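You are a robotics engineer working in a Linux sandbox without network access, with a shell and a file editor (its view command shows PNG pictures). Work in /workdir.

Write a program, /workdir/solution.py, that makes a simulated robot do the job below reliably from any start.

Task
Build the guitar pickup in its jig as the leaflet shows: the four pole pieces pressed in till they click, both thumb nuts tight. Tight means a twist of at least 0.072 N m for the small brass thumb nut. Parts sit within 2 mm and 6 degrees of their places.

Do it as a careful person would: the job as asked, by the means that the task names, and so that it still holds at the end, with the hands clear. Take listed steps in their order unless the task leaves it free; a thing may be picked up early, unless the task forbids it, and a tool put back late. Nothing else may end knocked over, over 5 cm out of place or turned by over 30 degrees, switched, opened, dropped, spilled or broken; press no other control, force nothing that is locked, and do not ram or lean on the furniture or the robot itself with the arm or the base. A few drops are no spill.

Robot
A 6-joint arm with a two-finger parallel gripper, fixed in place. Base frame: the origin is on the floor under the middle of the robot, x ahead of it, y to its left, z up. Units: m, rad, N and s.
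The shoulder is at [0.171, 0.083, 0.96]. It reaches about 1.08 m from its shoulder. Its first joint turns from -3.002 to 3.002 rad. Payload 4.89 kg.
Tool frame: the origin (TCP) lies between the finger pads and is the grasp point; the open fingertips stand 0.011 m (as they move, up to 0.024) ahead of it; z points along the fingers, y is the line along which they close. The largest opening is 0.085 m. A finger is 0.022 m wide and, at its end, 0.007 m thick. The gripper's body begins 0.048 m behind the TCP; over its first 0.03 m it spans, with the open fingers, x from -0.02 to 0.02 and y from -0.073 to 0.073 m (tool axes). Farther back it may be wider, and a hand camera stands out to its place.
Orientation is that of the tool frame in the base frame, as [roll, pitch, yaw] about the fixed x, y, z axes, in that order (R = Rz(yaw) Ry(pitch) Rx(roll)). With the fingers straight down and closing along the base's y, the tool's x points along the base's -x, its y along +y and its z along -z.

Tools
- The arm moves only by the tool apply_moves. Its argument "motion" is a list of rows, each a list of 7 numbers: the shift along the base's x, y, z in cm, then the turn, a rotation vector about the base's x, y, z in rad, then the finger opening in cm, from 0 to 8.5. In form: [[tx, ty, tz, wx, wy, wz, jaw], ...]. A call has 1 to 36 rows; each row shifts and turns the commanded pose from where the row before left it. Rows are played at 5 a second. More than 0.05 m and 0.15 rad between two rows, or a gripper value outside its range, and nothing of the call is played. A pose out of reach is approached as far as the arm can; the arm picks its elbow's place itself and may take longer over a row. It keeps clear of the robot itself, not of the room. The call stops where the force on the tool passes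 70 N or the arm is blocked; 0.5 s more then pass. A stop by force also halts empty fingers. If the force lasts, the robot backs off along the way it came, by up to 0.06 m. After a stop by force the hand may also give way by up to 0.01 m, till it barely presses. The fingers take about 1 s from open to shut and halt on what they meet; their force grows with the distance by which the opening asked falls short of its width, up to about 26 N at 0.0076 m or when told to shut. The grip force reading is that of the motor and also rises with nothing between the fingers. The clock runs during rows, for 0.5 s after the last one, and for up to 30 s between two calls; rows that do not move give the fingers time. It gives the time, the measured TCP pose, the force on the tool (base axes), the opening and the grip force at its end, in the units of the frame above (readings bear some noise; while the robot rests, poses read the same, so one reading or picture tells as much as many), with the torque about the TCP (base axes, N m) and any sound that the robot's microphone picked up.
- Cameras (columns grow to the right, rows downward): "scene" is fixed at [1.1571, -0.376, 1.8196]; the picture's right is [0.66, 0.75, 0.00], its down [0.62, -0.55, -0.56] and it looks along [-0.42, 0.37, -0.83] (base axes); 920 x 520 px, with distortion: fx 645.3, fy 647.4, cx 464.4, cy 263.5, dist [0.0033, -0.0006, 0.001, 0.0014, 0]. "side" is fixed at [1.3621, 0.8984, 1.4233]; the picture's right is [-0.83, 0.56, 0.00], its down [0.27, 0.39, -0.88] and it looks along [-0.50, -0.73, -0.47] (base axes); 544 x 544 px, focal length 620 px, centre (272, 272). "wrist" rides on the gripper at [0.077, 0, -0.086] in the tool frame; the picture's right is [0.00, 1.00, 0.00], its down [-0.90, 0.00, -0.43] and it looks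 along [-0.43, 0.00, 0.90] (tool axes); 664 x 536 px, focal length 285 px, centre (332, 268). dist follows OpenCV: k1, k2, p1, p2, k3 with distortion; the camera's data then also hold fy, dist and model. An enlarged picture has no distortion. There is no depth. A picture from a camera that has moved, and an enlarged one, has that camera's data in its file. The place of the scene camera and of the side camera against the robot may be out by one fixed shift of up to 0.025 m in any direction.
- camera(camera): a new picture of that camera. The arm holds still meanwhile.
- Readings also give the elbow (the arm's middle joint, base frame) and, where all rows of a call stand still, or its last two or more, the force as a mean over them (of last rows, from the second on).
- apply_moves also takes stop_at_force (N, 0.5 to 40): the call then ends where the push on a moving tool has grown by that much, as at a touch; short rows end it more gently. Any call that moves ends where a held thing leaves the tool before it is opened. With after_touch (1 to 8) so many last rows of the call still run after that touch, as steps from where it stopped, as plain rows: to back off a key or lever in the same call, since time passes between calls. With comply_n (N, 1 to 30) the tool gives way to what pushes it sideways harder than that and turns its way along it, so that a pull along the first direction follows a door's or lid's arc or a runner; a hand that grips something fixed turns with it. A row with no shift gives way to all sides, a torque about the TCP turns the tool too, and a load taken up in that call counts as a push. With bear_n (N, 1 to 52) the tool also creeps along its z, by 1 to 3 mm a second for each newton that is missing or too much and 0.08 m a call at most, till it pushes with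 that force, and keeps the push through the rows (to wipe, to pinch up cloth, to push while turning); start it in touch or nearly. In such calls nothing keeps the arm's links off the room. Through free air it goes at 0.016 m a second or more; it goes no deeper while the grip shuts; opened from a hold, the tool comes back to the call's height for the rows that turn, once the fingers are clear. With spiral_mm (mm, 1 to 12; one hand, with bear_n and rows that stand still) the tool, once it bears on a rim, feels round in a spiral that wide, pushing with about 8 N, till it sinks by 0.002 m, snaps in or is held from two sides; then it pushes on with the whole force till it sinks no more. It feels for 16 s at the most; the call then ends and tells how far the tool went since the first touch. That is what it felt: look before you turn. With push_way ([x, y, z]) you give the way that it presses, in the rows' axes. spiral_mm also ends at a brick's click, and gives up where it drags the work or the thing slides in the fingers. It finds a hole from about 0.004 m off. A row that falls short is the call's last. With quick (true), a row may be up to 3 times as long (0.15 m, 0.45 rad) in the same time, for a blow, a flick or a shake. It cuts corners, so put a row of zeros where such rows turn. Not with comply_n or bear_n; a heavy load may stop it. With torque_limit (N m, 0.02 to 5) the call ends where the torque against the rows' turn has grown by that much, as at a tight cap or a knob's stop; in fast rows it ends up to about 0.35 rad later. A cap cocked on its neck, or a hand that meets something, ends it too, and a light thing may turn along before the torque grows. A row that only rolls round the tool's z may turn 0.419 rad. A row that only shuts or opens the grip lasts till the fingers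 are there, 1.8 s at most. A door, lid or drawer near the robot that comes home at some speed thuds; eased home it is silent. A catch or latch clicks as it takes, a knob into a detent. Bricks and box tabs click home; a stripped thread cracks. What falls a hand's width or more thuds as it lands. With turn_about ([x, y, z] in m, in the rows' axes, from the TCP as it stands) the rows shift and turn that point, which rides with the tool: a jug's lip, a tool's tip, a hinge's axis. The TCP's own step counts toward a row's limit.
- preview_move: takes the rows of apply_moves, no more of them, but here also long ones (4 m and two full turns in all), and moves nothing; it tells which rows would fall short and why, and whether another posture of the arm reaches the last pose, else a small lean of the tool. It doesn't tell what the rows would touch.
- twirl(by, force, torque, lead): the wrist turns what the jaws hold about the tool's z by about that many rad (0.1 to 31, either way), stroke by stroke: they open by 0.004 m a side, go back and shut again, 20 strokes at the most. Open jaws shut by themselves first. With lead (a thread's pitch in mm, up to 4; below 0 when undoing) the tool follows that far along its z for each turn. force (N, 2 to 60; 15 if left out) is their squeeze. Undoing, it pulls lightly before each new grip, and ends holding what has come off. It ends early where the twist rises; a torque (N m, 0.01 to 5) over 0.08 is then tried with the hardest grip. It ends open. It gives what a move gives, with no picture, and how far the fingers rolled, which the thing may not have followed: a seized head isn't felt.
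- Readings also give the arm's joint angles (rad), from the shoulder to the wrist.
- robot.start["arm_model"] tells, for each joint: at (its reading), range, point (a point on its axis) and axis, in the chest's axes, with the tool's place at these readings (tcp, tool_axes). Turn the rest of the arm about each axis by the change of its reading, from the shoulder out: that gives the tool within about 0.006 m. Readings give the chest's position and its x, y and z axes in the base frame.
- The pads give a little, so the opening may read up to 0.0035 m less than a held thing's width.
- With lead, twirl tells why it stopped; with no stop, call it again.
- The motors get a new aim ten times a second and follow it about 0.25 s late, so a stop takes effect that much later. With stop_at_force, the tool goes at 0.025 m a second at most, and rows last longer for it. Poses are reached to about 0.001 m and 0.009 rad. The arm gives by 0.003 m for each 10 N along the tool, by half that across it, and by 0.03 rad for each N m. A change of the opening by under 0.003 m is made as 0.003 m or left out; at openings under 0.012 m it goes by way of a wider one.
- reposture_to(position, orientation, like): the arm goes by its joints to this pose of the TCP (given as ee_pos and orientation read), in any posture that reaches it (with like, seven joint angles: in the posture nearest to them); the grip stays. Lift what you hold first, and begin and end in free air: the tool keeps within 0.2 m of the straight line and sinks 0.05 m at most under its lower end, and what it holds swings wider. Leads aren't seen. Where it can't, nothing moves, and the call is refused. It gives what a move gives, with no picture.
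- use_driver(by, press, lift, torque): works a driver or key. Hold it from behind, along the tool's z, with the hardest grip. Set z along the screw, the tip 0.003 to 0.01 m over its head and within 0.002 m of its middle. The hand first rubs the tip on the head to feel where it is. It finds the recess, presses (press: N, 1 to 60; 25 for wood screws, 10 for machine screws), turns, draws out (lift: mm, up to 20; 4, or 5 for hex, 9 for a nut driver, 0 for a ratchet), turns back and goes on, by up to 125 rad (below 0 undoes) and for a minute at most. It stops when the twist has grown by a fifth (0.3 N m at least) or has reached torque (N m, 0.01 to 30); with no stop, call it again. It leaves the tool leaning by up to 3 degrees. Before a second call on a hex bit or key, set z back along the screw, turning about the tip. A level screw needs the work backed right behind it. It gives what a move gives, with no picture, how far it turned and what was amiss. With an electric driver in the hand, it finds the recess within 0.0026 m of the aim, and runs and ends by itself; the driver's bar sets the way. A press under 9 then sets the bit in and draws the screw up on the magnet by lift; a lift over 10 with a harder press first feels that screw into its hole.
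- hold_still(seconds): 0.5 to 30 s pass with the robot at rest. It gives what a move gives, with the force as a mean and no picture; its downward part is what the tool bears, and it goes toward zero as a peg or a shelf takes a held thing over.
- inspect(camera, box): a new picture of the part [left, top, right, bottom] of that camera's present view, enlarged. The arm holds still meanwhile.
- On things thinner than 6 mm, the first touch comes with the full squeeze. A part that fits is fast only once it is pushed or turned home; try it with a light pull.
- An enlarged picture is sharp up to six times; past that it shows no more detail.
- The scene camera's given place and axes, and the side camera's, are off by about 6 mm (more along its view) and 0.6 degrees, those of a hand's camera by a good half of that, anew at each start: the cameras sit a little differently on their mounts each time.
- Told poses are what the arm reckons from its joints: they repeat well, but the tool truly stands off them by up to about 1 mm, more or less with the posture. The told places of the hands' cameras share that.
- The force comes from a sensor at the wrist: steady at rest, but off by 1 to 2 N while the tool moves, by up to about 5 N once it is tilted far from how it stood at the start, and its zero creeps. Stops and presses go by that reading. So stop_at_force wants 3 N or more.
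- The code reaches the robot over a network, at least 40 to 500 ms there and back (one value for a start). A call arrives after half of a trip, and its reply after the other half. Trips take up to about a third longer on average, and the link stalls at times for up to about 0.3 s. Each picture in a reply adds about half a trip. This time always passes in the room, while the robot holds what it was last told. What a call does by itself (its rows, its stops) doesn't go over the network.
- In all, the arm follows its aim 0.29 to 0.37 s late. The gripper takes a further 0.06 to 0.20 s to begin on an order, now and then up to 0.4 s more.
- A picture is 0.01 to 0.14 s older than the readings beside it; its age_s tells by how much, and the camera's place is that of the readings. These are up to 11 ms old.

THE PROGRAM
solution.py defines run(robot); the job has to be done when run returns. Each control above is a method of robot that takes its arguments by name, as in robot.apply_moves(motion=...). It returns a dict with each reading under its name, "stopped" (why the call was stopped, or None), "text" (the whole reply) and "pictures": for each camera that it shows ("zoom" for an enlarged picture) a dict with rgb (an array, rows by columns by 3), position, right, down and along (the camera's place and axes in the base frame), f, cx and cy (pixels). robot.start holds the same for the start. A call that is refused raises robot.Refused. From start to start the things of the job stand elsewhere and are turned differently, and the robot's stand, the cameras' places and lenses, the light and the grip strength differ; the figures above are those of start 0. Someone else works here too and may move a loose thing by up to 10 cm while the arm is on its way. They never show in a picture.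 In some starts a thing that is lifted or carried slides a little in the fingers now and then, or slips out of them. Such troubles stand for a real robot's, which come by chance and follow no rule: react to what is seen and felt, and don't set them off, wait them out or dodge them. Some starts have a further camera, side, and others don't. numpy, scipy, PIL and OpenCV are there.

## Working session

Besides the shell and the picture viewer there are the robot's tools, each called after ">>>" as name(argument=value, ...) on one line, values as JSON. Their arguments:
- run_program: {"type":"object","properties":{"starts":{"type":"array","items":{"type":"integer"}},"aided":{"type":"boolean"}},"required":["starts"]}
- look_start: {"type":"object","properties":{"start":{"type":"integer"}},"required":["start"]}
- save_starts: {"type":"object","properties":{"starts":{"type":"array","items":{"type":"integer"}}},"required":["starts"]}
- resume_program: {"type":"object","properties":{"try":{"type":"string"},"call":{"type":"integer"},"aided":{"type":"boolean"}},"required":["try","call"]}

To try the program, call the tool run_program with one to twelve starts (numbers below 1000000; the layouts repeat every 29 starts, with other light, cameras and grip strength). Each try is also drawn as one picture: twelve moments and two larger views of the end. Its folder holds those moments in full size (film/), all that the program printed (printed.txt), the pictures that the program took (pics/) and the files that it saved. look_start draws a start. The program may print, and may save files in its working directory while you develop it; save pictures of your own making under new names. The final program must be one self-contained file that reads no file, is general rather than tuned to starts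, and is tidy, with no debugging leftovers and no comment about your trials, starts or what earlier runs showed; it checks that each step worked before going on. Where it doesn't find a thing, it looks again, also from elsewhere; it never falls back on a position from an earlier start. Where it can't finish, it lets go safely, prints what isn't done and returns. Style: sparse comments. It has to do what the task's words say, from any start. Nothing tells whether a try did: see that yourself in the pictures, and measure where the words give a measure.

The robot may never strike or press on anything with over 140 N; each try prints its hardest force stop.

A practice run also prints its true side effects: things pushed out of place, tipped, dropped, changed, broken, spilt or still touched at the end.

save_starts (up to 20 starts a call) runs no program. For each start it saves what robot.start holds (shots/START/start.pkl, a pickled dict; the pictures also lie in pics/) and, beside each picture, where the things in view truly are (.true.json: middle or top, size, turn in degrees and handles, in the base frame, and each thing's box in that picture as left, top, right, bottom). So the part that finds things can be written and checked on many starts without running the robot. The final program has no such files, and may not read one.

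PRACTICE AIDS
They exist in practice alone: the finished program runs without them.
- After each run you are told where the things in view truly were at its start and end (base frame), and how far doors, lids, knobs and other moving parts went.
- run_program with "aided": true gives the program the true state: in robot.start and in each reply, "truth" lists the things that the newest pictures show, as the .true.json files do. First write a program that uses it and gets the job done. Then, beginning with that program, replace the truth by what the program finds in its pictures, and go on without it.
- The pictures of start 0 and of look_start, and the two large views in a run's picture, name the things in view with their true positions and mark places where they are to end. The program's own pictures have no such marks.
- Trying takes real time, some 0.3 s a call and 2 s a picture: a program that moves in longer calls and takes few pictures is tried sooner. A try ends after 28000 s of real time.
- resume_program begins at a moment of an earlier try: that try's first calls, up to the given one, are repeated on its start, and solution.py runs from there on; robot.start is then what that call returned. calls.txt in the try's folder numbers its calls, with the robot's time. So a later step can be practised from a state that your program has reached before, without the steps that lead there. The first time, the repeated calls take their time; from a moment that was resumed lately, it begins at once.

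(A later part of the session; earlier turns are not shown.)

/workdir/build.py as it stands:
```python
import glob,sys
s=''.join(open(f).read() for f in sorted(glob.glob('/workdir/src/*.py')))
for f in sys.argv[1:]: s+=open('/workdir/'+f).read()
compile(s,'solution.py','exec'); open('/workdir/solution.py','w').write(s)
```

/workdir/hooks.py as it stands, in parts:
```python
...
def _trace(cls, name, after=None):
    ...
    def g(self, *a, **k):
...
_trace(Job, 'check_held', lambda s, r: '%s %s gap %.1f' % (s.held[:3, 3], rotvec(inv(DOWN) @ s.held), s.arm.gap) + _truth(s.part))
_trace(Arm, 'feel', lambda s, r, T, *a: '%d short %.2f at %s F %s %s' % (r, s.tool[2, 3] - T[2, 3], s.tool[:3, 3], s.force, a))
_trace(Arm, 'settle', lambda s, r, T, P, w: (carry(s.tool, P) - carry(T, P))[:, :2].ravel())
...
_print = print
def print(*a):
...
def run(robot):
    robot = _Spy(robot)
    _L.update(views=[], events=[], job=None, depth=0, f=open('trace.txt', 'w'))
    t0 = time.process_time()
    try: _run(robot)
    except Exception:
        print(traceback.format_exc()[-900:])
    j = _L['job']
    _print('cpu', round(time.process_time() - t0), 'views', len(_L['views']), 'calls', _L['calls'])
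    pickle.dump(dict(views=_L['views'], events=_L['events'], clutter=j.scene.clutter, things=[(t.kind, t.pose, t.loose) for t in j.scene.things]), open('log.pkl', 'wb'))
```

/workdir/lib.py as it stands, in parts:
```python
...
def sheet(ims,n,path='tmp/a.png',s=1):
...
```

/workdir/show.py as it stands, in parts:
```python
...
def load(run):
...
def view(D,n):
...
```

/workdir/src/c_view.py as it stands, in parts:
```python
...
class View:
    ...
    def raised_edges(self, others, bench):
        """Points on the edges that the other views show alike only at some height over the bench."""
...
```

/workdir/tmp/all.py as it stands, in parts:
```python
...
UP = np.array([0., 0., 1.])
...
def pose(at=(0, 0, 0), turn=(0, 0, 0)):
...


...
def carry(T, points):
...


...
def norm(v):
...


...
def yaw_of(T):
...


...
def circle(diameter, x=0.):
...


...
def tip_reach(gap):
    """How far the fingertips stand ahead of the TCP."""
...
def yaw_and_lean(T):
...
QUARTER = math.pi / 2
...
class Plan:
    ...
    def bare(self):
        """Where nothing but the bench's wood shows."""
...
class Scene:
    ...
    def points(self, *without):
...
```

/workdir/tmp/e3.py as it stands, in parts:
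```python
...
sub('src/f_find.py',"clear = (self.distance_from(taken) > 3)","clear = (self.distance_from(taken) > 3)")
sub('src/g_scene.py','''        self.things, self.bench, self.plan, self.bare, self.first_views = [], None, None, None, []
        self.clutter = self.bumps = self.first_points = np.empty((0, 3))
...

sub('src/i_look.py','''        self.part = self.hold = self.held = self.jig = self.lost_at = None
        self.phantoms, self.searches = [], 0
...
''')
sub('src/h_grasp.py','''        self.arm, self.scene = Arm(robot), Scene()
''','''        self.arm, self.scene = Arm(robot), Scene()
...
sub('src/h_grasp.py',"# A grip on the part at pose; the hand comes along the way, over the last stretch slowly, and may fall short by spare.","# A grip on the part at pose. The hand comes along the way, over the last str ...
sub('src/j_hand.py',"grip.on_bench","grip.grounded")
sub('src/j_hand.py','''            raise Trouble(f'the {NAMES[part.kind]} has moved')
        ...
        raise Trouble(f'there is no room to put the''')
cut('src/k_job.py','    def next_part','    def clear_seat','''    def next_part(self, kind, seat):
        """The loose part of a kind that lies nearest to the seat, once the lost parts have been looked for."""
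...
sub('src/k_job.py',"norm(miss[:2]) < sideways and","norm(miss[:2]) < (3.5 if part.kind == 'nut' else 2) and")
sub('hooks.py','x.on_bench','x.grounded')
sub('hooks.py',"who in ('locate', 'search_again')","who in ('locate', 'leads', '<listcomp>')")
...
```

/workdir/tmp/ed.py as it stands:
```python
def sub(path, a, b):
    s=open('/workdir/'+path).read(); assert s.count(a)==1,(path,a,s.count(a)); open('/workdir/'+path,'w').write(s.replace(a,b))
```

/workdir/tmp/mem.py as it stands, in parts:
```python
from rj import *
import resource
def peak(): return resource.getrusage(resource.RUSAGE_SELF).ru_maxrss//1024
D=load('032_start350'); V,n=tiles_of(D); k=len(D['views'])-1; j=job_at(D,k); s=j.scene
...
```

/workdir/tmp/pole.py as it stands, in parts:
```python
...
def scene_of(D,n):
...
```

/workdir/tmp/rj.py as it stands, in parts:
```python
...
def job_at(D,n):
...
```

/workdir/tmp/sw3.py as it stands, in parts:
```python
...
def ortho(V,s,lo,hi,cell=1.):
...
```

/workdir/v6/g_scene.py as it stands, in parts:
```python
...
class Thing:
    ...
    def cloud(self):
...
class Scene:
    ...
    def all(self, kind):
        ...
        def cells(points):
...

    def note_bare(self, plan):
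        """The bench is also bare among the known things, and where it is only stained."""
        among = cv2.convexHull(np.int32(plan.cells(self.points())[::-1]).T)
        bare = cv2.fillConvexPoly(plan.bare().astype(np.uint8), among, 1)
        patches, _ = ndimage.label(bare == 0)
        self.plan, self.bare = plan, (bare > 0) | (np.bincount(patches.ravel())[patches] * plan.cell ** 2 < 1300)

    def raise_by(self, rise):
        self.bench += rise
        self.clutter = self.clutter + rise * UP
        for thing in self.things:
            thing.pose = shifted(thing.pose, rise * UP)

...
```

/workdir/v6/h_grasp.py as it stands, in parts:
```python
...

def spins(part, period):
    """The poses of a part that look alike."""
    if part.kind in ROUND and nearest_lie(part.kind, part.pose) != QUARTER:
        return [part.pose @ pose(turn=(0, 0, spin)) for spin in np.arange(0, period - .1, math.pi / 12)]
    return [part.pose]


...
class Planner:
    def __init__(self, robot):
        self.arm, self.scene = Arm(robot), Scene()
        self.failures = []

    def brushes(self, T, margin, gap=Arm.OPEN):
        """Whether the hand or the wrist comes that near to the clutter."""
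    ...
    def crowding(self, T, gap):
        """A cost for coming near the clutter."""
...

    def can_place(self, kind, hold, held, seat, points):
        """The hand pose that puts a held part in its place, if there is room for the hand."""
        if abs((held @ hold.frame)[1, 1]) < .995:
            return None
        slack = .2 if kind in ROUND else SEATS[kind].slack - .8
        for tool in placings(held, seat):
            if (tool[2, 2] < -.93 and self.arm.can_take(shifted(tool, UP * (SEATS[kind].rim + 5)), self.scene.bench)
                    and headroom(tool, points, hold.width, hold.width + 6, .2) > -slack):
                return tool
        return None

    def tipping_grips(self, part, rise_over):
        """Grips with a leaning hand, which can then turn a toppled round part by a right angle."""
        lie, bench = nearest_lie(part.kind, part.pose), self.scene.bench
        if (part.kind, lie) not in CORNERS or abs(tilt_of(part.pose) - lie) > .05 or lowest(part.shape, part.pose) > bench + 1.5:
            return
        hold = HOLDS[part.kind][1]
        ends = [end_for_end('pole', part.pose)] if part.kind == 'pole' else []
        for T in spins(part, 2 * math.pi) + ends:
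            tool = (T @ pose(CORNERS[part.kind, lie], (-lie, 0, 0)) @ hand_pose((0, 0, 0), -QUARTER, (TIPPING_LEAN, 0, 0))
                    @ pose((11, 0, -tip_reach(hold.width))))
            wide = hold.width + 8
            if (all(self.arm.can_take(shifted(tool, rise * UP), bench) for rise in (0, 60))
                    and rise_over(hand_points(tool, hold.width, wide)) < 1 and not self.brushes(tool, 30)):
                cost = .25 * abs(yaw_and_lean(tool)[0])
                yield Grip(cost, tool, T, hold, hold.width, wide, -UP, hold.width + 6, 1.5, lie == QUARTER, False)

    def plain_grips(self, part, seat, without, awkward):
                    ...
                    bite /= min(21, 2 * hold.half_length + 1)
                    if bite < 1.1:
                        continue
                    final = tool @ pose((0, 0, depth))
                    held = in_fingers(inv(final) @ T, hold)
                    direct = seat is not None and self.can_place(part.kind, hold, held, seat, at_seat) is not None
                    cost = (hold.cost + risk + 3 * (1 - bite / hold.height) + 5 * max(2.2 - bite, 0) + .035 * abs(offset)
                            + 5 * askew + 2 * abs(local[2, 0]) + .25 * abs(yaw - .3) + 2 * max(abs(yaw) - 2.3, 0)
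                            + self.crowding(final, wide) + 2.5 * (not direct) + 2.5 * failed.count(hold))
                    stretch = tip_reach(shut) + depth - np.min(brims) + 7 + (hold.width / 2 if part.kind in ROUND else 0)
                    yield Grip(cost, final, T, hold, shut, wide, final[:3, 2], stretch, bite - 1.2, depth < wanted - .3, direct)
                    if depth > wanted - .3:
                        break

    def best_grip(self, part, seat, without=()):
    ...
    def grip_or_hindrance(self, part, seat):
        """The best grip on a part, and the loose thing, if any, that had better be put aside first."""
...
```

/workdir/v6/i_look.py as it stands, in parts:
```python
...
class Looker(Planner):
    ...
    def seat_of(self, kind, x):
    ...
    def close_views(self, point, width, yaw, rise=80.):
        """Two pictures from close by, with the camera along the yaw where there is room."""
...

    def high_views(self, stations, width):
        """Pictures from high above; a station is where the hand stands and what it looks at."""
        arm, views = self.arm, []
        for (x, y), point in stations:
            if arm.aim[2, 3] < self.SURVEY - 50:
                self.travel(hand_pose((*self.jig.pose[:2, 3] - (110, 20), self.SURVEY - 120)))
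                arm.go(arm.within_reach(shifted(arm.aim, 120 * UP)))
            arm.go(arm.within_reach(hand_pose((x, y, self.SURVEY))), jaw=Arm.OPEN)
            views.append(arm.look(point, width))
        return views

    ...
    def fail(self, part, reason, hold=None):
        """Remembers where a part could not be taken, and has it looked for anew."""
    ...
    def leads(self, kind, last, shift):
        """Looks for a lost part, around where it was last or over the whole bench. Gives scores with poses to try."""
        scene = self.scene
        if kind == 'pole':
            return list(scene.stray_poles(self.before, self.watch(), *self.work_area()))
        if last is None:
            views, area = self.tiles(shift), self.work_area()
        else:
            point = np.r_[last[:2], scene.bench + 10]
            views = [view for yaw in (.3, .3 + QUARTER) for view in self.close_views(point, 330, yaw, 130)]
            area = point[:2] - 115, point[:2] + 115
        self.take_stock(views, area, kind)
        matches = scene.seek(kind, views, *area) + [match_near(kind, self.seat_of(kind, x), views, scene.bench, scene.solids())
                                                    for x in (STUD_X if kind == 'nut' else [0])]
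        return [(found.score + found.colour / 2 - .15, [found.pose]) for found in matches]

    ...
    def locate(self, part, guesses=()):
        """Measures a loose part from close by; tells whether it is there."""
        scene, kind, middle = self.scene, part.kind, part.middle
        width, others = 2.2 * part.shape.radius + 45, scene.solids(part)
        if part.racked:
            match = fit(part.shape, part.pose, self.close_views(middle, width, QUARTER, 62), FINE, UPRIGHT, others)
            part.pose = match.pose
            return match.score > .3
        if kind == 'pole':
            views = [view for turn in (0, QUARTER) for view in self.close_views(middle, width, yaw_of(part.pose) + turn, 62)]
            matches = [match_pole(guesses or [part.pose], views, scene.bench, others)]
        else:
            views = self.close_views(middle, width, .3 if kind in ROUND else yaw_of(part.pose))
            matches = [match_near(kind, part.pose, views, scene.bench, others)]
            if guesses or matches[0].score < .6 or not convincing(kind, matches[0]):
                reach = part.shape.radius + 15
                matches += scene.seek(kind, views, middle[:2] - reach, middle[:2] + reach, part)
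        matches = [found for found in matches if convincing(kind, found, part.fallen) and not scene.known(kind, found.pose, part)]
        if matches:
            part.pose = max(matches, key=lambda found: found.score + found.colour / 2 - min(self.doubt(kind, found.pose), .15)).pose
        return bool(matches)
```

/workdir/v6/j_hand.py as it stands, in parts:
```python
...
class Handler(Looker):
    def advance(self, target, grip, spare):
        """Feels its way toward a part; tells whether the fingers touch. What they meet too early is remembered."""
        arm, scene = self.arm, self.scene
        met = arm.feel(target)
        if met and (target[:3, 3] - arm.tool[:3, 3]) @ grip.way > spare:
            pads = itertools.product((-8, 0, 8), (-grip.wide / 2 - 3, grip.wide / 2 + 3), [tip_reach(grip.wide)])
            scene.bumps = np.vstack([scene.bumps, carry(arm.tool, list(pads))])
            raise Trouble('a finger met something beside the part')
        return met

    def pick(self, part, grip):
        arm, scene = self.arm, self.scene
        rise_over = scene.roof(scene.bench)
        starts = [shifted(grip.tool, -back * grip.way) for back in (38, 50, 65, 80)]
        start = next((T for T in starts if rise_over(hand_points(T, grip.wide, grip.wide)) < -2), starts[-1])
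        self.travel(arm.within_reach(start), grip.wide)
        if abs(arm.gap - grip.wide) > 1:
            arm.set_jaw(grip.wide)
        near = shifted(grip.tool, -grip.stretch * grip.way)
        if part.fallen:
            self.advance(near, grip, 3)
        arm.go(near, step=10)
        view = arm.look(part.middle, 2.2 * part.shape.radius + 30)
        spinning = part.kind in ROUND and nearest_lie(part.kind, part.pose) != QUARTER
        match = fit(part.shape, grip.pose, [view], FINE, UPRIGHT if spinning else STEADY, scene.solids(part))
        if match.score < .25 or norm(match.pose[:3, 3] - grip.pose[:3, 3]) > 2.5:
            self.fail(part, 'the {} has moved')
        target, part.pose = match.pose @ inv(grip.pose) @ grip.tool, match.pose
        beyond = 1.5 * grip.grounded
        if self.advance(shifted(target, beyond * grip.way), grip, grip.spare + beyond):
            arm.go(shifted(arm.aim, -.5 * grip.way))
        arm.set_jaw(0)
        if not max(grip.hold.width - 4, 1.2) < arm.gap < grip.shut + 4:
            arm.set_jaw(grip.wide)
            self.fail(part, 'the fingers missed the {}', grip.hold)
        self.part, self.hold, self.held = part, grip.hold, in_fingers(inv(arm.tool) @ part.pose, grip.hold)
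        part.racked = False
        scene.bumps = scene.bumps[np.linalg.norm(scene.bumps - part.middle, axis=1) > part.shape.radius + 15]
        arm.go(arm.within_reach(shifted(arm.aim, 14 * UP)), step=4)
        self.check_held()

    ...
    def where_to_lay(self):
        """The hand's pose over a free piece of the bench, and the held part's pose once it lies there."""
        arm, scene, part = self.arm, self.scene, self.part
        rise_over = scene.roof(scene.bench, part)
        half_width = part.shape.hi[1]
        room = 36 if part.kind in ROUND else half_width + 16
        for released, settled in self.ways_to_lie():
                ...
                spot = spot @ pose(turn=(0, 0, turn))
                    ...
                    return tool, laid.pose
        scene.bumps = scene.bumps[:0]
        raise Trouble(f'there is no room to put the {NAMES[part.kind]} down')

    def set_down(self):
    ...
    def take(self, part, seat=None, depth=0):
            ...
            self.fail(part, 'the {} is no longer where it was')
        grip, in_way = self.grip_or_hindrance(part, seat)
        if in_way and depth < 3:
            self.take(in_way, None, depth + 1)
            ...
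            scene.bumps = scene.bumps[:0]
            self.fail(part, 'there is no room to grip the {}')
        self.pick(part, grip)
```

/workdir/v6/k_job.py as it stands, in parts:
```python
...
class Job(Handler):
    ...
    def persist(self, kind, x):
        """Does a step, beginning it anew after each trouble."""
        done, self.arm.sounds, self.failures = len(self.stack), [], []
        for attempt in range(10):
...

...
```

```bash
cd /workdir && python build.py && cd tmp && cat > sw5.py <<'EOF'
from sw3 import *
ims=[]
for r in sys.argv[2:]:
  D=load(r)
  for e in [e for e in D['events'] if e[0]=='about']:
    V=[view(D,n) for n in e[2]]; s=scene_of(D,e[2][0]); c=e[3][:3,3]
    t=time.process_time()
    P=np.vstack([v.raised_edges([o for o in V if o is not v],s.bench) for v in V]); 
    P=P[cKDTree(s.points()[:,:2]).query(P[:,:2])[0]>6]; print(r,len(P),'%.1f'%(time.process_time()-t),end=' ')
    lo=c[:2]-120; im=ortho(V,s,lo,lo+240,.5)
    P=P[np.argsort(P[:,2])]
    col=cv2.applyColorMap(np.clip((P[:,2]-s.bench)/70*255,0,255).astype(np.uint8)[:,None],cv2.COLORMAP_JET)[:,0] if len(P) else []
    for u,k in zip((P[:,:2]-lo)*2,col): cv2.circle(im,tuple(np.round(u).astype(int)),2,tuple(map(int,k)),-1)
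    ims.append(im)
sheet(ims,8,'tmp/%s.png'%sys.argv[1],.52)
EOF
export OMP_NUM_THREADS=1; python sw5.py s1 035_start410 035_start428 & python sw5.py s2 035_start425 035_start360; wait; python -c "
import cv2,numpy as np; cv2.imwrite('a.png',np.vstack([cv2.imread('s1.png'),cv2.imread('s2.png')]))"
```

```text
035_start425 2175 5.2 035_start425 1945 4.9 035_start425 1578 4.9 035_start425 4 4.9 035_start425 87 4.6 035_start425 89 4.9 035_start425 0 5.0 035_start425 183 5.0 035_start360 1614 4.9 035_start360 1658 4.8 035_start360 1884 4.8 035_start360 5 4.7 035_start360 94 4.9 035_start360 16 4.9 035_start360 554 4.9 035_start360 0 4.9 035_start410 2170 5.2 035_start410 1931 4.8 035_start410 2361 4.9 035_start410 1 4.7 035_start410 258 4.6 035_start410 33 5.0 035_start410 2 5.0 035_start410 64 5.0 035_start428 2441 5.4 035_start428 2247 5.0 035_start428 1849 4.8 035_start428 5 4.8 035_start428 133 5.0 035_start428 496 5.0 035_start428 4 4.9 035_start428 35 5.0 Traceback (most recent call last):
  File "/workdir/tmp/sw5.py", line 15, in <module>
    sheet(ims,8,'tmp/%s.png'%sys.argv[1],.52)
    ~~~~~^^^^^^^^^^^^^^^^^^^^^^^^^^^^^^^^^^^^
  File "/workdir/lib.py", line 22, in sheet
    im=np.vstack([np.hstack(ims[i:i+n]) for i in range(0,len(ims),n)])
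                  ~~~~~~~~~^^^^^^^^^^^^
    return _nx.concatenate(arrs, 1, dtype=dtype, casting=casting)
           ~~~~~~~~~~~~~~~^^^^^^^^^^^^^^^^^^^^^^^^^^^^^^^^^^^^^^^
ValueError: all the input array dimensions except for the concatenation axis must match exactly, but along dimension 0, the array at index 0 has size 480 and the array at index 4 has size 481
Traceback (most recent call last):
  File "<string>", line 2, in <module>
    import cv2,numpy as np; cv2.imwrite('a.png',np.vstack([cv2.imread('s1.png'),cv2.imread('s2.png')]))
                                                ~~~~~~~~~^^^^^^^^^^^^^^^^^^^^^^^^^^^^^^^^^^^^^^^^^^^^^
ValueError: all the input array dimensions except for the concatenation axis must match exactly, but along dimension 1, the array at index 0 has size 1997 and the array at index 1 has size 1920
```

View /workdir/tmp/a.png

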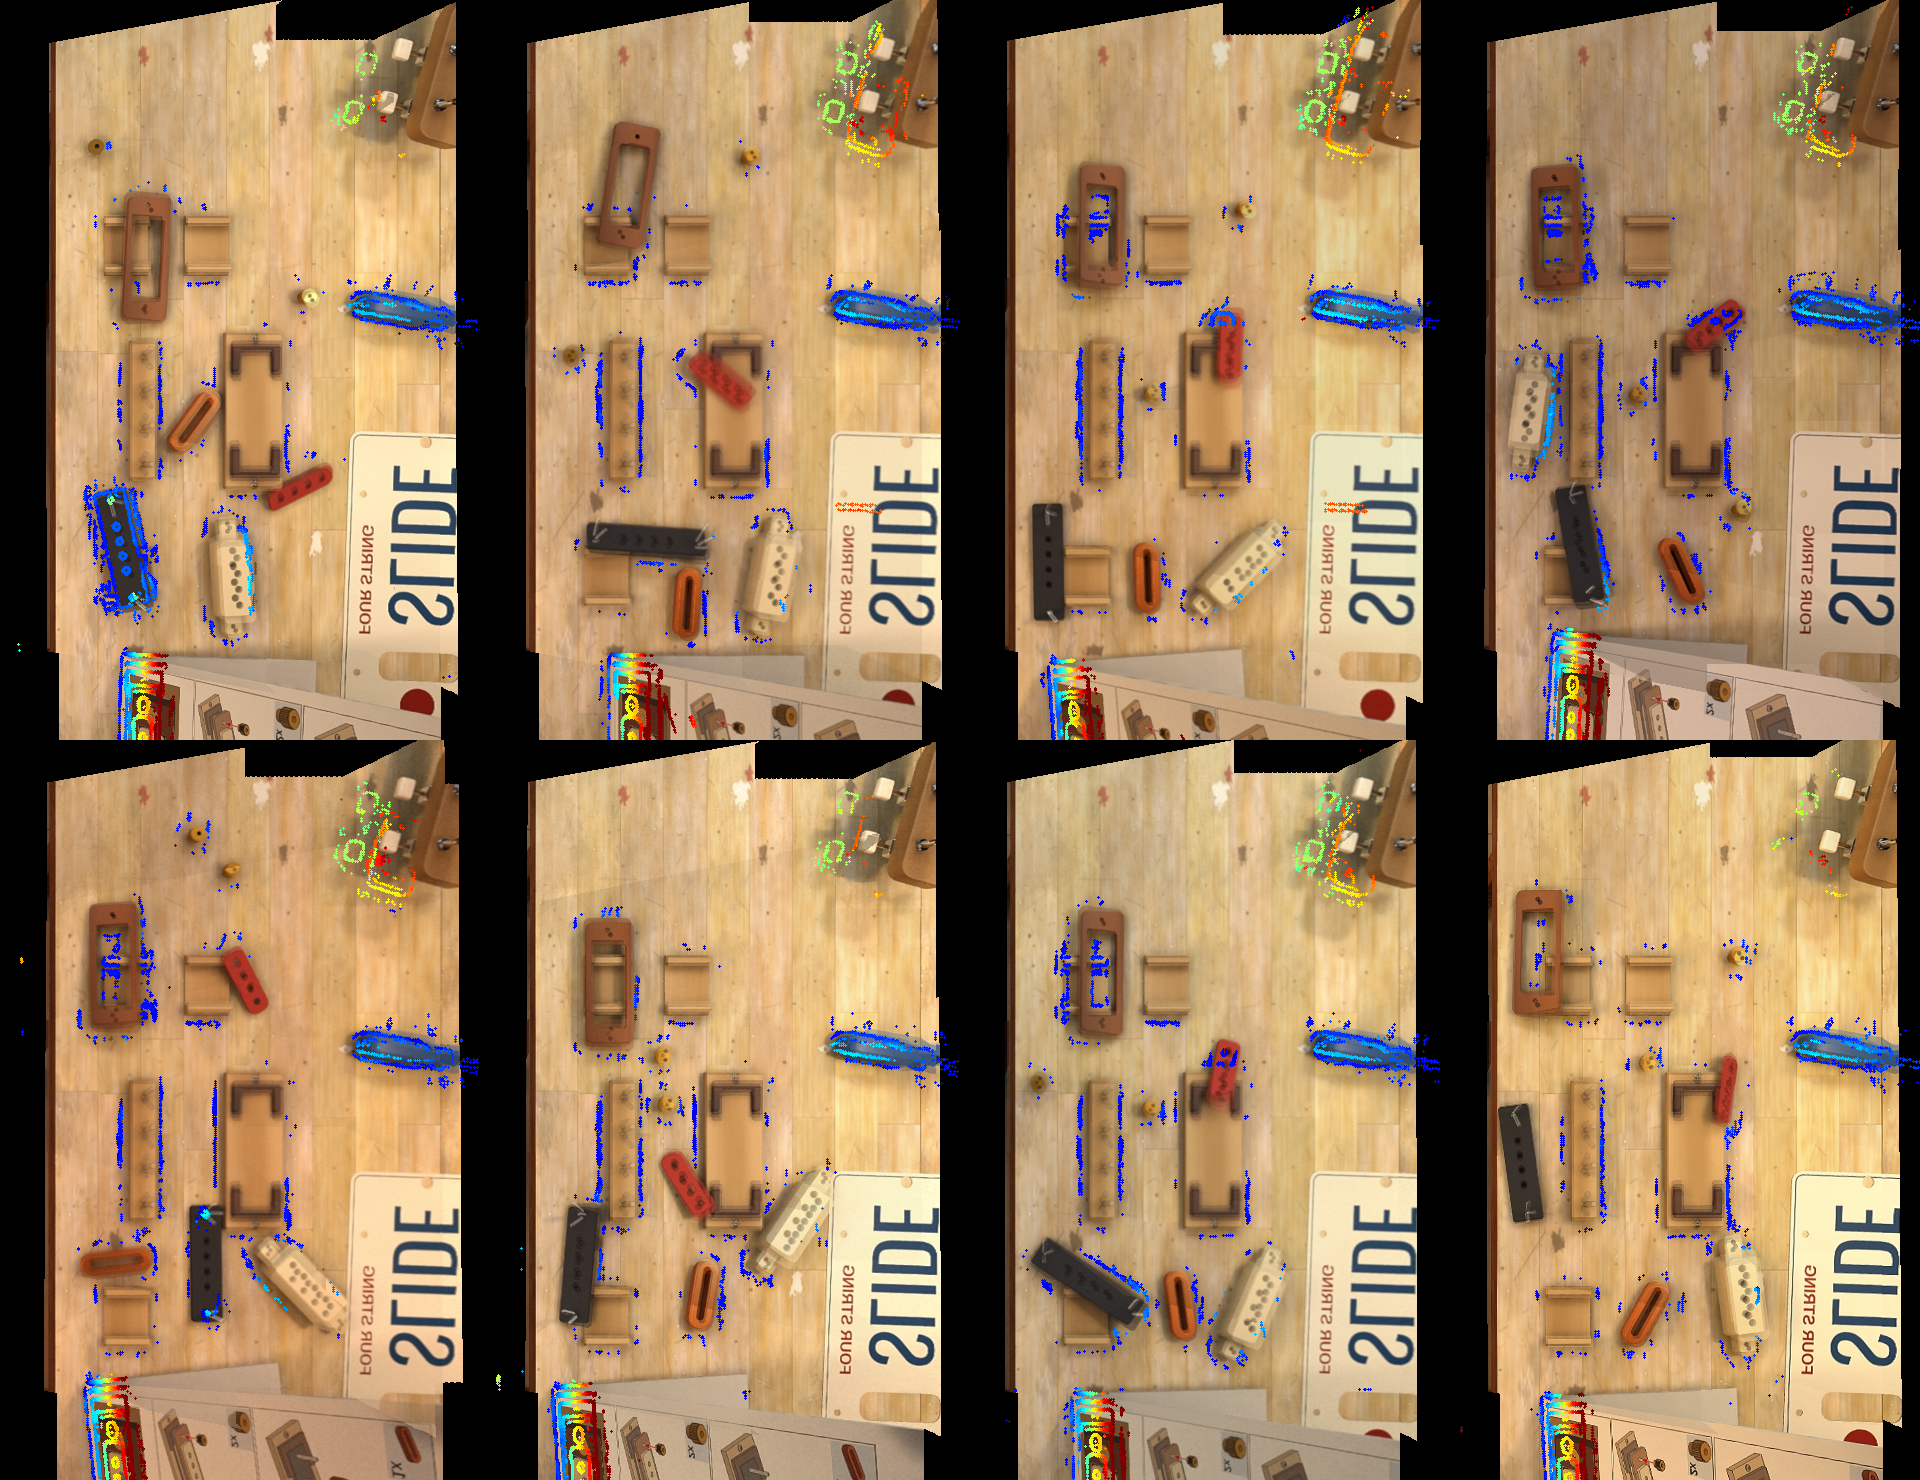

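```bash
cd /workdir/tmp && sed -i 's/lo=c\[:2\]-120;/lo=np.round(c[:2])-120;/' sw5.py && rm s1.png s2.png a.png; export OMP_NUM_THREADS=1; python sw5.py s1 035_start410 035_start428 >/dev/null & python sw5.py s2 035_start425 035_start360 >/dev/null; wait; python -c "
import cv2,numpy as np; cv2.imwrite('a.png',np.vstack([cv2.imread('s1.png'),cv2.imread('s2.png')]))"
```

```text
(no output)
```

View /workdir/tmp/a.png

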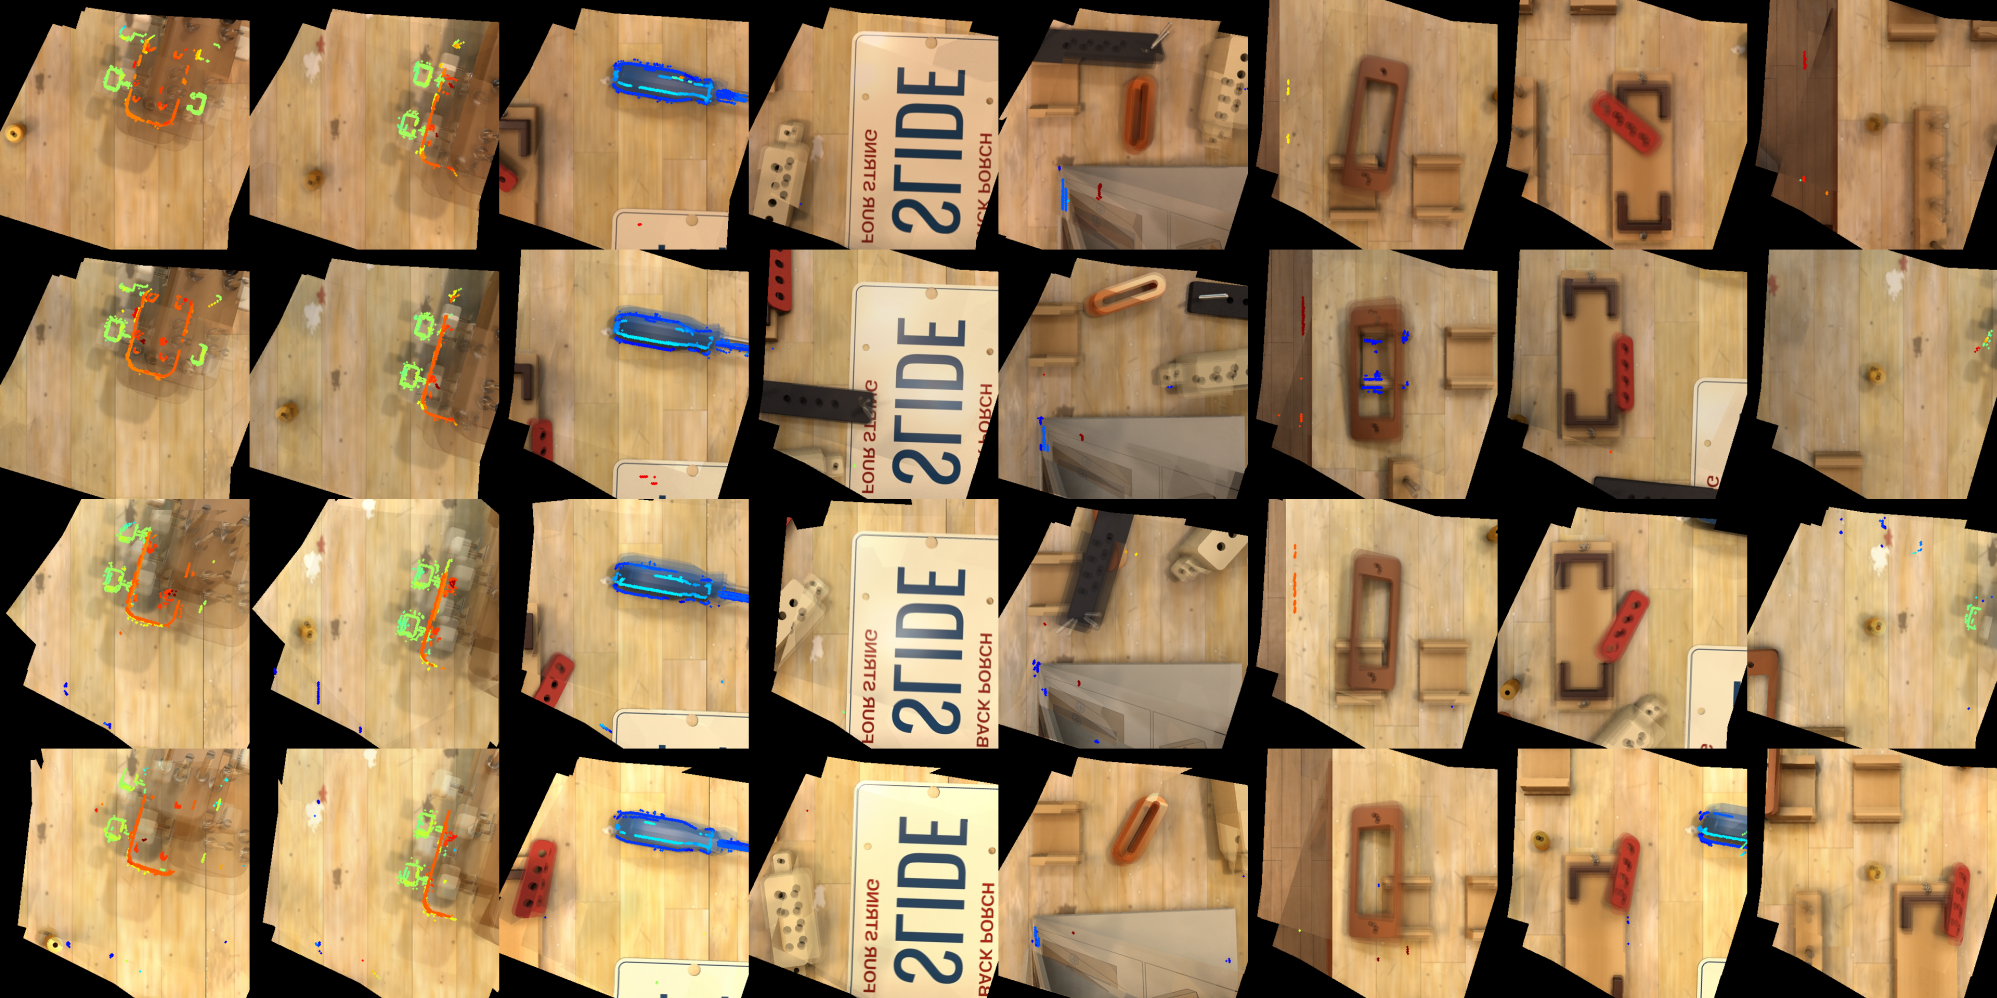

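```bash
cd /workdir && python - <<'EOF'
import sys; sys.path.insert(0,'tmp')
from ed import sub
sub('src/g_scene.py','''    def note_bare(self, plan):''','''    def note_bumps(self, views):
        """Notes the edges that stand up beside the known things, where two of the views agree on them."""
        edges = [view.raised_edges([other for other in views if other is not view], self.bench) for view in views]
        points = np.vstack([some[cKDTree(more).query(some)[0] < 2.5] for some, more in itertools.permutations(edges, 2)])
        strange = cKDTree(self.points() * (1, 1, .5)).query(points * (1, 1, .5))[0] > 6
        self.bumps = np.unique(np.round(points[strange] + 3 * UP), axis=0)

    def note_bare(self, plan):''')
sub('src/g_scene.py','''    def raise_by(self, rise):''','''    def bare_around(self, part):
        return self.bare[self.plan.cells(part.cloud[:, None, :2] + circle(80))].all()

    def raise_by(self, rise):''')
sub('src/i_look.py','''    def high_views(self, stations, width):''','''    def views_around(self, place, width):
        point = np.r_[place[:2], self.scene.bench + 15]
        return [view for yaw in (.3, .3 + QUARTER) for view in self.close_views(point, width, yaw, 125)]

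    def high_views(self, stations, width):''')
sub('src/i_look.py','''            point = np.r_[last[:2], scene.bench + 10]
            views = [view for yaw in (.3, .3 + QUARTER) for view in self.close_views(point, 330, yaw, 130)]
            area = point[:2] - 115, point[:2] + 115
''','''            views, area = self.views_around(last, 330), (last[:2] - 115, last[:2] + 115)
''')
sub('src/i_look.py','''self.close_views(middle, width, yaw_of(part.pose) + turn, 62)]''','''self.close_views(middle, width, yaw_of(part.pose) + turn, 75)]''')
sub('src/h_grasp.py','''        self.failures = []

''','''        self.failures, self.blocked = [], []

''')
sub('src/h_grasp.py','''def spins(part, period):''','''def footprint(tool, wide):
    """Where the fingertips and the knuckles stand over the bench."""
    tip = tip_reach(wide)
    return carry(tool, [(0, side * (wide / 2 + out), tip - back) for side in (1, -1) for out, back in ((3, 0), (25, 40))])[:, :2]


def spins(part, period):''')
sub('src/h_grasp.py','''    def can_place(self, kind''','''    def repetition(self, tool, wide):
        """A cost for coming down where the hand met something before."""
        return sum(2.5 * np.maximum(1 - cdist(places, footprint(tool, wide)).min(1) / 20, 0).sum() for places in self.blocked)

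    def can_place(self, kind''')
sub('src/h_grasp.py','''cost = .25 * abs(yaw_and_lean(tool)[0])''','''cost = .25 * abs(yaw_and_lean(tool)[0]) + self.repetition(tool, wide)''')
sub('src/h_grasp.py','''+ self.crowding(final, wide) + 2.5 * (not direct) + 2.5 * failed.count(hold))''','''+ self.crowding(final, wide) + self.repetition(final, wide) + 2.5 * (not direct) + 2.5 * failed.count(hold))''')
sub('src/j_hand.py','''        """Feels its way toward a part; tells whether the fingers touch. What they meet too early is remembered."""
        arm, scene = self.arm, self.scene
''','''        """Feels its way toward a part; tells whether the fingers touch. Where they do so too early is remembered."""
        arm = self.arm
''')
sub('src/j_hand.py','''            pads = itertools.product((-8, 0, 8), (-grip.wide / 2 - 3, grip.wide / 2 + 3), [tip_reach(grip.wide)])
            scene.bumps = np.vstack([scene.bumps, carry(arm.tool, list(pads))])
''','''            self.blocked.append(footprint(grip.tool, grip.wide))
''')
sub('src/j_hand.py','''for back in (38, 50, 65, 80)]''','''for back in ((65, 80) if wary else (38, 50, 65, 80))]''')
sub('src/j_hand.py','''    def pick(self, part, grip):''','''    def pick(self, part, grip, wary):''')
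sub('src/j_hand.py','''        if part.fallen:
            self.advance(near''','''        if wary or part.fallen:
            self.advance(near''')
sub('src/j_hand.py','''        scene.bumps = scene.bumps[np.linalg.norm(scene.bumps - part.middle, axis=1) > part.shape.radius + 15]
''','')
sub('src/j_hand.py','''        grip, in_way = self.grip_or_hindrance(part, seat)
        if in_way''','''        wary = bool(self.blocked) or part.fallen and not scene.bare_around(part)
        if wary:
            scene.note_bumps(self.views_around(part.middle, 2 * part.shape.radius + 170))
        grip, in_way = self.grip_or_hindrance(part, seat)
        if grip is None and in_way is None and len(scene.bumps):
            scene.bumps = scene.bumps[:0]
            grip, in_way = self.grip_or_hindrance(part, seat)
        if in_way''')
sub('src/j_hand.py','''            scene.bumps = scene.bumps[:0]
            self.fail(part, 'there is no room to grip the {}')
        self.pick(part, grip)''','''            self.fail(part, 'there is no room to grip the {}')
        self.pick(part, grip, wary)''')
sub('src/k_job.py','''done, self.arm.sounds, self.failures = len(self.stack), [], []''','''done, self.arm.sounds, self.failures, self.blocked = len(self.stack), [], [], []''')
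EOF
cd tmp; cat > sw6.py <<'EOF'
from sw3 import *
r=sys.argv[1]; D=load(r); E=[e for e in D['events'] if e[0]=='about']
for k,e in enumerate(E):
    V=[view(D,n) for n in e[2]]; j=job_at(D,e[2][0]); s=j.scene; c=e[3][:3,3]
    s.note_bumps(V); B=s.bumps; print(k,len(B),'near',(np.linalg.norm(B[:,:2]-c[:2],axis=1)<80).sum(),end=' | ')
    if k<3:
        for d in ((0,0),(-8,5),(20,10),(-20,-12)) if k==0 else ((0,0),(12,0)) if k==1 else ((0,0),(0,-12)):
            nut=s.all('nut')[0]; nut.pose=pose((*(c[:2]+d),s.bench)); nut.fallen=True; t=time.process_time()
            j.stack=[]; g=j.best_grip(nut,j.seat_of('nut',50)); print(d,s.bare_around(nut),fg(g),g and g.direct,'%.1fs'%(time.process_time()-t),end='; ')
    print()
EOF
export OMP_NUM_THREADS=1; python sw6.py 035_start410 > o1 & python sw6.py 035_start425 >o2; wait; cat o1 o2
```

```text
0 740 near 610 | (0, 0) False c0.9 h0 y-0.52 l0.25 sp5.6 True 0.7s; (-8, 5) False c0.6 h0 y-0.26 l0.25 sp5.6 True 0.7s; (20, 10) False c1.0 h0 y1.57 l0.25 sp5.6 True 0.7s; (-20, -12) False c0.4 h0 y-0.52 l0.00 sp5.6 True 0.6s; 
1 597 near 548 | (0, 0) False c0.0 h0 y0.26 l0.00 sp5.6 True 0.0s; (12, 0) False c0.5 h0 y0.26 l0.00 sp5.6 True 0.0s; 
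2 791 near 523 | (0, 0) False c0.0 h0 y0.26 l0.00 sp5.6 True 0.0s; (0, -12) False c0.3 h0 y1.57 l0.00 sp5.6 True 0.0s; 
3 0 near 0 | 
4 98 near 28 | 
5 0 near 0 | 
6 0 near 0 | 
7 25 near 0 | 
0 903 near 710 | (0, 0) False c2.5 h0 y-0.52 l0.34 sp2.8 True 0.1s; (-8, 5) False c0.8 h0 y-0.26 l0.31 sp5.6 True 0.1s; (20, 10) False c4.0 h0 y-0.79 l0.50 sp5.0 False 1.7s; (-20, -12) False c0.7 h0 y-0.26 l0.28 sp5.6 True 0.1s; 
1 868 near 757 | (0, 0) False c0.6 h0 y-0.26 l0.22 sp5.6 True 0.1s; (12, 0) False c0.7 h0 y-0.26 l0.27 sp5.6 True 0.1s; 
2 754 near 392 | (0, 0) False c0.6 h0 y0.00 l0.22 sp5.6 True 0.1s; (0, -12) False c3.9 h0 y1.57 l0.22 sp5.6 False 0.1s; 
3 0 near 0 | 
4 39 near 0 | 
5 3 near 0 | 
6 0 near 0 | 
7 72 near 0 | 
```

```bash
cd /workdir && python - <<'EOF'
import sys; sys.path.insert(0,'tmp')
from ed import sub
sub('hooks.py',"_trace(Arm, 'feel',","_trace(Scene, 'note_bumps', lambda s, r, V: '%d' % len(s.bumps))\n_trace(Arm, 'feel',")
sub('hooks.py',"_print('cpu', round(time.process_time() - t0),","import resource\n    _print('MB', resource.getrusage(0).ru_maxrss // 1024, 'cpu', round(time.process_time() - t0),")
EOF
python build.py hooks.py
```

```text
(no output)
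```

>>> run_program(starts=[410,428,423,430], aided=true)

```text
start 410: the program ran to its end; ended at 1008 s after 450 calls; force stops 0; side effects: none; picture: runs/036_start410/film.png
truly, at the start (base frame, m): studded base plate middle [0.723, 0.189, 0.88], turned -176.0 degrees; copper coil middle [0.763, 0.257, 0.865], turned 94.0 degrees; red fibre plate middle [0.793, 0.035, 0.873], turned -141.0 degrees; cream pickup cover middle [0.843, 0.228, 0.871], turned -79.0 degrees; wooden mounting ring middle [0.705, -0.158, 0.869], turned -80.0 degrees; steel pole piece middle [0.7, 0.119, 0.877], turned -90.0 degrees; steel pole piece middle [0.7, 0.083, 0.877], turned -90.0 degrees; steel pole piece middle [0.7, 0.047, 0.877], turned -90.0 degrees; steel pole piece middle [0.7, 0.011, 0.877], turned -90.0 degrees; small brass thumb nut middle [0.825, -0.187, 0.867], turned 94.0 degrees; small brass thumb nut middle [0.648, 0.01, 0.867], turned 28.0 degrees
truly, at the end (base frame, m): studded base plate middle [0.81, 0.065, 0.883], turned 90.0 degrees; copper coil middle [0.81, 0.065, 0.878], turned 91.0 degrees; red fibre plate middle [0.809, 0.066, 0.885], turned -90.0 degrees; cream pickup cover middle [0.81, 0.065, 0.884], turned -90.0 degrees; wooden mounting ring middle [0.81, 0.065, 0.887], turned -91.0 degrees; steel pole piece middle [0.81, 0.073, 0.882], turned -15.0 degrees; steel pole piece middle [0.81, 0.088, 0.882], turned -15.0 degrees; small brass thumb nut middle [0.81, 0.115, 0.897], turned 139.0 degrees; small brass thumb nut middle [0.809, 0.015, 0.897], turned 74.0 degrees; cross-head screwdriver middle [1.0, -0.027, 0.872], turned 10.0 degrees; outer bass tuning key middle [0.913, -0.234, 0.896], turned to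 0.0 degrees (shut 0.0, open 360.0); inner bass tuning key middle [0.927, -0.282, 0.896], turned to 0.0 degrees (shut 0.0, open 360.0); outer treble tuning key middle [0.993, -0.211, 0.896], turned to -0.0 degrees (shut 0.0, open 360.0); tin face plate middle [0.98, 0.24, 0.86], turned -88.0 degrees
truly, parts that move: outer bass tuning key turns from 0 (shut) to 360 (open) degrees: 0 at the start, 0 to 0 on the way, 0 at the end; inner bass tuning key turns from 0 (shut) to 360 (open) degrees: 0 at the start, 0 to 0 on the way, 0 at the end; outer treble tuning key turns from 0 (shut) to 360 (open) degrees: -0 at the start, -0 to -0 on the way, -0 at the end; inner treble tuning key turns from 0 (shut) to 360 (open) degrees: -0 at the start, -0 to -0 on the way, -0 at the end; outer bass string post turns from 0 (shut) to 360 (open) degrees: 0 at the start, 0 to 0 on the way, 0 at the end; inner bass string post turns from 0 (shut) to 360 (open) degrees: 0 at the start, 0 to 0 on the way, 0 at the end; outer treble string post turns from 0 (shut) to 360 (open) degrees: -0 at the start, -0 to -0 on the way, -0 at the end; inner treble string post turns from 0 (shut) to 360 (open) degrees: -0 at the start, -0 to -0 on the way, -0 at the end
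1004 The pickup is built.
MB 276 cpu 48 views 124 calls 327

start 428: the program ran to its end; ended at 1081 s after 512 calls; force stops 0; side effects: none; picture: runs/036_start428/film.png
truly, at the start (base frame, m): studded base plate middle [0.82, 0.05, 0.875], turned 6.0 degrees; copper coil middle [0.7, 0.043, 0.865], turned 161.0 degrees; red fibre plate middle [0.791, -0.068, 0.868], turned 89.0 degrees; cream pickup cover middle [0.791, 0.112, 0.871], turned 174.0 degrees; wooden mounting ring middle [0.623, -0.234, 0.871], turned -91.0 degrees; steel pole piece middle [0.65, -0.031, 0.877], turned -90.0 degrees; steel pole piece middle [0.65, -0.067, 0.877], turned -90.0 degrees; steel pole piece middle [0.65, -0.103, 0.877], turned -90.0 degrees; steel pole piece middle [0.65, -0.139, 0.877], turned -90.0 degrees; small brass thumb nut middle [0.749, -0.354, 0.867], turned -93.0 degrees; small brass thumb nut middle [0.694, -0.02, 0.867], turned 43.0 degrees
truly, at the end (base frame, m): studded base plate middle [0.76, -0.085, 0.883], turned 90.0 degrees; copper coil middle [0.761, -0.086, 0.878], turned -90.0 degrees; red fibre plate middle [0.761, -0.084, 0.885], turned 90.0 degrees; cream pickup cover middle [0.76, -0.085, 0.884], turned -90.0 degrees; wooden mounting ring middle [0.761, -0.085, 0.887], turned -90.0 degrees; steel pole piece middle [0.76, -0.077, 0.882], turned -15.0 degrees; steel pole piece middle [0.76, -0.062, 0.882], turned -15.0 degrees; small brass thumb nut middle [0.76, -0.035, 0.897], turned -45.0 degrees; small brass thumb nut middle [0.761, -0.135, 0.897], turned 87.0 degrees; cross-head screwdriver middle [0.95, -0.177, 0.872], turned 10.0 degrees; outer bass tuning key middle [0.863, -0.384, 0.896],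 turned to 0.0 degrees (shut 0.0, open 360.0); outer bass string post middle [0.891, -0.376, 0.923], turned to 0.0 degrees (shut 0.0, open 360.0); outer treble string post middle [0.916, -0.369, 0.923], turned to -0.0 degrees (shut 0.0, open 360.0); inner bass tuning key middle [0.877, -0.432, 0.896], turned to 0.0 degrees (shut 0.0, open 360.0); outer treble tuning key middle [0.943, -0.361, 0.896], turned to -0.0 degrees (shut 0.0, open 360.0); inner bass string post middle [0.905, -0.424, 0.923], turned to 0.0 degrees (shut 0.0, open 360.0)
truly, parts that move: outer bass string post turns from 0 (shut) to 360 (open) degrees: 0 at the start, 0 to 0 on the way, 0 at the end; outer bass tuning key turns from 0 (shut) to 360 (open) degrees: 0 at the start, 0 to 0 on the way, 0 at the end; outer treble string post turns from 0 (shut) to 360 (open) degrees: -0 at the start, -0 to -0 on the way, -0 at the end; inner bass string post turns from 0 (shut) to 360 (open) degrees: 0 at the start, 0 to 0 on the way, 0 at the end; inner bass tuning key turns from 0 (shut) to 360 (open) degrees: 0 at the start, 0 to 0 on the way, 0 at the end; outer treble tuning key turns from 0 (shut) to 360 (open) degrees: -0 at the start, -0 to -0 on the way, -0 at the end
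99 Trying again: the fingers missed the fibre plate
1077 The pickup is built.
MB 358 cpu 73 views 145 calls 368

start 423: the program ran to its end; ended at 1353 s after 574 calls; force stops 0; side effects: none; picture: runs/036_start423/film.png
truly, at the start (base frame, m): studded base plate middle [0.795, 0.245, 0.875], turned -15.0 degrees; copper coil middle [0.751, 0.019, 0.865], turned 82.0 degrees; red fibre plate middle [0.841, 0.052, 0.868], turned 108.0 degrees; cream pickup cover middle [0.666, 0.061, 0.871], turned 94.0 degrees; wooden mounting ring middle [0.663, -0.116, 0.87], turned -93.0 degrees; steel pole piece middle [0.7, 0.119, 0.877], turned -90.0 degrees; steel pole piece middle [0.7, 0.083, 0.877], turned -90.0 degrees; steel pole piece middle [0.7, 0.047, 0.877], turned -90.0 degrees; steel pole piece middle [0.7, 0.011, 0.877], turned -90.0 degrees; small brass thumb nut middle [0.833, -0.107, 0.867], turned 129.0 degrees; small brass thumb nut middle [0.785, -0.19, 0.867], turned 172.0 degrees
truly, at the end (base frame, m): studded base plate middle [0.81, 0.065, 0.883], turned -90.0 degrees; copper coil middle [0.81, 0.065, 0.878], turned 91.0 degrees; red fibre plate middle [0.811, 0.065, 0.885], turned -89.0 degrees; cream pickup cover middle [0.811, 0.065, 0.884], turned 90.0 degrees; wooden mounting ring middle [0.811, 0.065, 0.887], turned -90.0 degrees; steel pole piece middle [0.81, 0.072, 0.882], turned -15.0 degrees; steel pole piece middle [0.81, 0.057, 0.882], turned -15.0 degrees; steel pole piece middle [0.81, 0.087, 0.882], turned -15.0 degrees; small brass thumb nut middle [0.811, 0.015, 0.897], turned 173.0 degrees; small brass thumb nut middle [0.81, 0.115, 0.897], turned -133.0 degrees; cross-head screwdriver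 middle [1.0, -0.027, 0.872], turned 10.0 degrees; outer bass tuning key middle [0.914, -0.234, 0.896], turned to 0.0 degrees (shut 0.0, open 360.0); outer bass string post middle [0.941, -0.226, 0.923], turned to 0.0 degrees (shut 0.0, open 360.0); outer treble string post middle [0.966, -0.219, 0.923], turned to -0.0 degrees (shut 0.0, open 360.0); inner bass tuning key middle [0.927, -0.282, 0.896], turned to 0.0 degrees (shut 0.0, open 360.0); inner bass string post middle [0.955, -0.274, 0.923], turned to 0.0 degrees (shut 0.0, open 360.0)
truly, parts that move: outer bass string post turns from 0 (shut) to 360 (open) degrees: 0 at the start, 0 to 0 on the way, 0 at the end; outer bass tuning key turns from 0 (shut) to 360 (open) degrees: 0 at the start, 0 to 0 on the way, 0 at the end; inner bass string post turns from 0 (shut) to 360 (open) degrees: 0 at the start, 0 to 0 on the way, 0 at the end; inner bass tuning key turns from 0 (shut) to 360 (open) degrees: 0 at the start, 0 to 0 on the way, 0 at the end; outer treble string post turns from 0 (shut) to 360 (open) degrees: -0 at the start, -0 to -0 on the way, -0 at the end
158 Trying again: the part slipped out of the fingers
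994 Trying again: the part slipped out of the fingers
1348 The pickup is built.
MB 356 cpu 113 views 167 calls 408

start 430: the program ran to its end; ended at 1050 s after 522 calls; force stops 0; side effects: none; picture: runs/036_start430/film.png
truly, at the start (base frame, m): studded base plate middle [0.68, 0.13, 0.875], turned -176.0 degrees; copper coil middle [0.766, 0.21, 0.865], turned 119.0 degrees; red fibre plate middle [0.721, -0.002, 0.868], turned 21.0 degrees; cream pickup cover middle [0.812, 0.104, 0.871], turned 123.0 degrees; wooden mounting ring middle [0.641, -0.199, 0.868], turned -95.0 degrees; steel pole piece middle [0.65, 0.069, 0.877], turned -90.0 degrees; steel pole piece middle [0.65, 0.033, 0.877], turned -90.0 degrees; steel pole piece middle [0.65, -0.003, 0.877], turned -90.0 degrees; steel pole piece middle [0.65, -0.039, 0.877], turned -90.0 degrees; small brass thumb nut middle [0.607, -0.028, 0.867], turned -87.0 degrees; small brass thumb nut middle [0.82, -0.126, 0.867], turned -105.0 degrees
truly, at the end (base frame, m): studded base plate middle [0.76, 0.015, 0.883], turned -90.0 degrees; red fibre plate middle [0.761, 0.016, 0.885], turned 90.0 degrees; cream pickup cover middle [0.761, 0.016, 0.884], turned -90.0 degrees; wooden mounting ring middle [0.76, 0.016, 0.887], turned -89.0 degrees; steel pole piece middle [0.76, 0.023, 0.882], turned -14.0 degrees; steel pole piece middle [0.76, 0.038, 0.882], turned -16.0 degrees; small brass thumb nut middle [0.76, 0.065, 0.897], turned -33.0 degrees; small brass thumb nut middle [0.761, -0.035, 0.897], turned -54.0 degrees; cross-head screwdriver middle [0.95, -0.077, 0.872], turned 10.0 degrees; outer bass tuning key middle [0.863, -0.284, 0.896], turned to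 0.0 degrees (shut 0.0, open 360.0); inner bass tuning key middle [0.877, -0.332, 0.896], turned to 0.0 degrees (shut 0.0, open 360.0); outer treble tuning key middle [0.943, -0.261, 0.896], turned to -0.0 degrees (shut 0.0, open 360.0); tin face plate middle [0.93, 0.19, 0.86], turned -88.0 degrees
truly, parts that move: outer bass tuning key turns from 0 (shut) to 360 (open) degrees: 0 at the start, 0 to 0 on the way, 0 at the end; inner bass tuning key turns from 0 (shut) to 360 (open) degrees: 0 at the start, 0 to 0 on the way, 0 at the end; outer treble tuning key turns from 0 (shut) to 360 (open) degrees: -0 at the start, -0 to -0 on the way, -0 at the end; outer bass string post turns from 0 (shut) to 360 (open) degrees: 0 at the start, 0 to 0 on the way, 0 at the end; outer treble string post turns from 0 (shut) to 360 (open) degrees: -0 at the start, -0 to -0 on the way, -0 at the end; inner bass string post turns from 0 (shut) to 360 (open) degrees: 0 at the start, 0 to 0 on the way, 0 at the end
323 Trying again: the part slipped out of the fingers
1046 The pickup is built.
MB 354 cpu 58 views 151 calls 372
```

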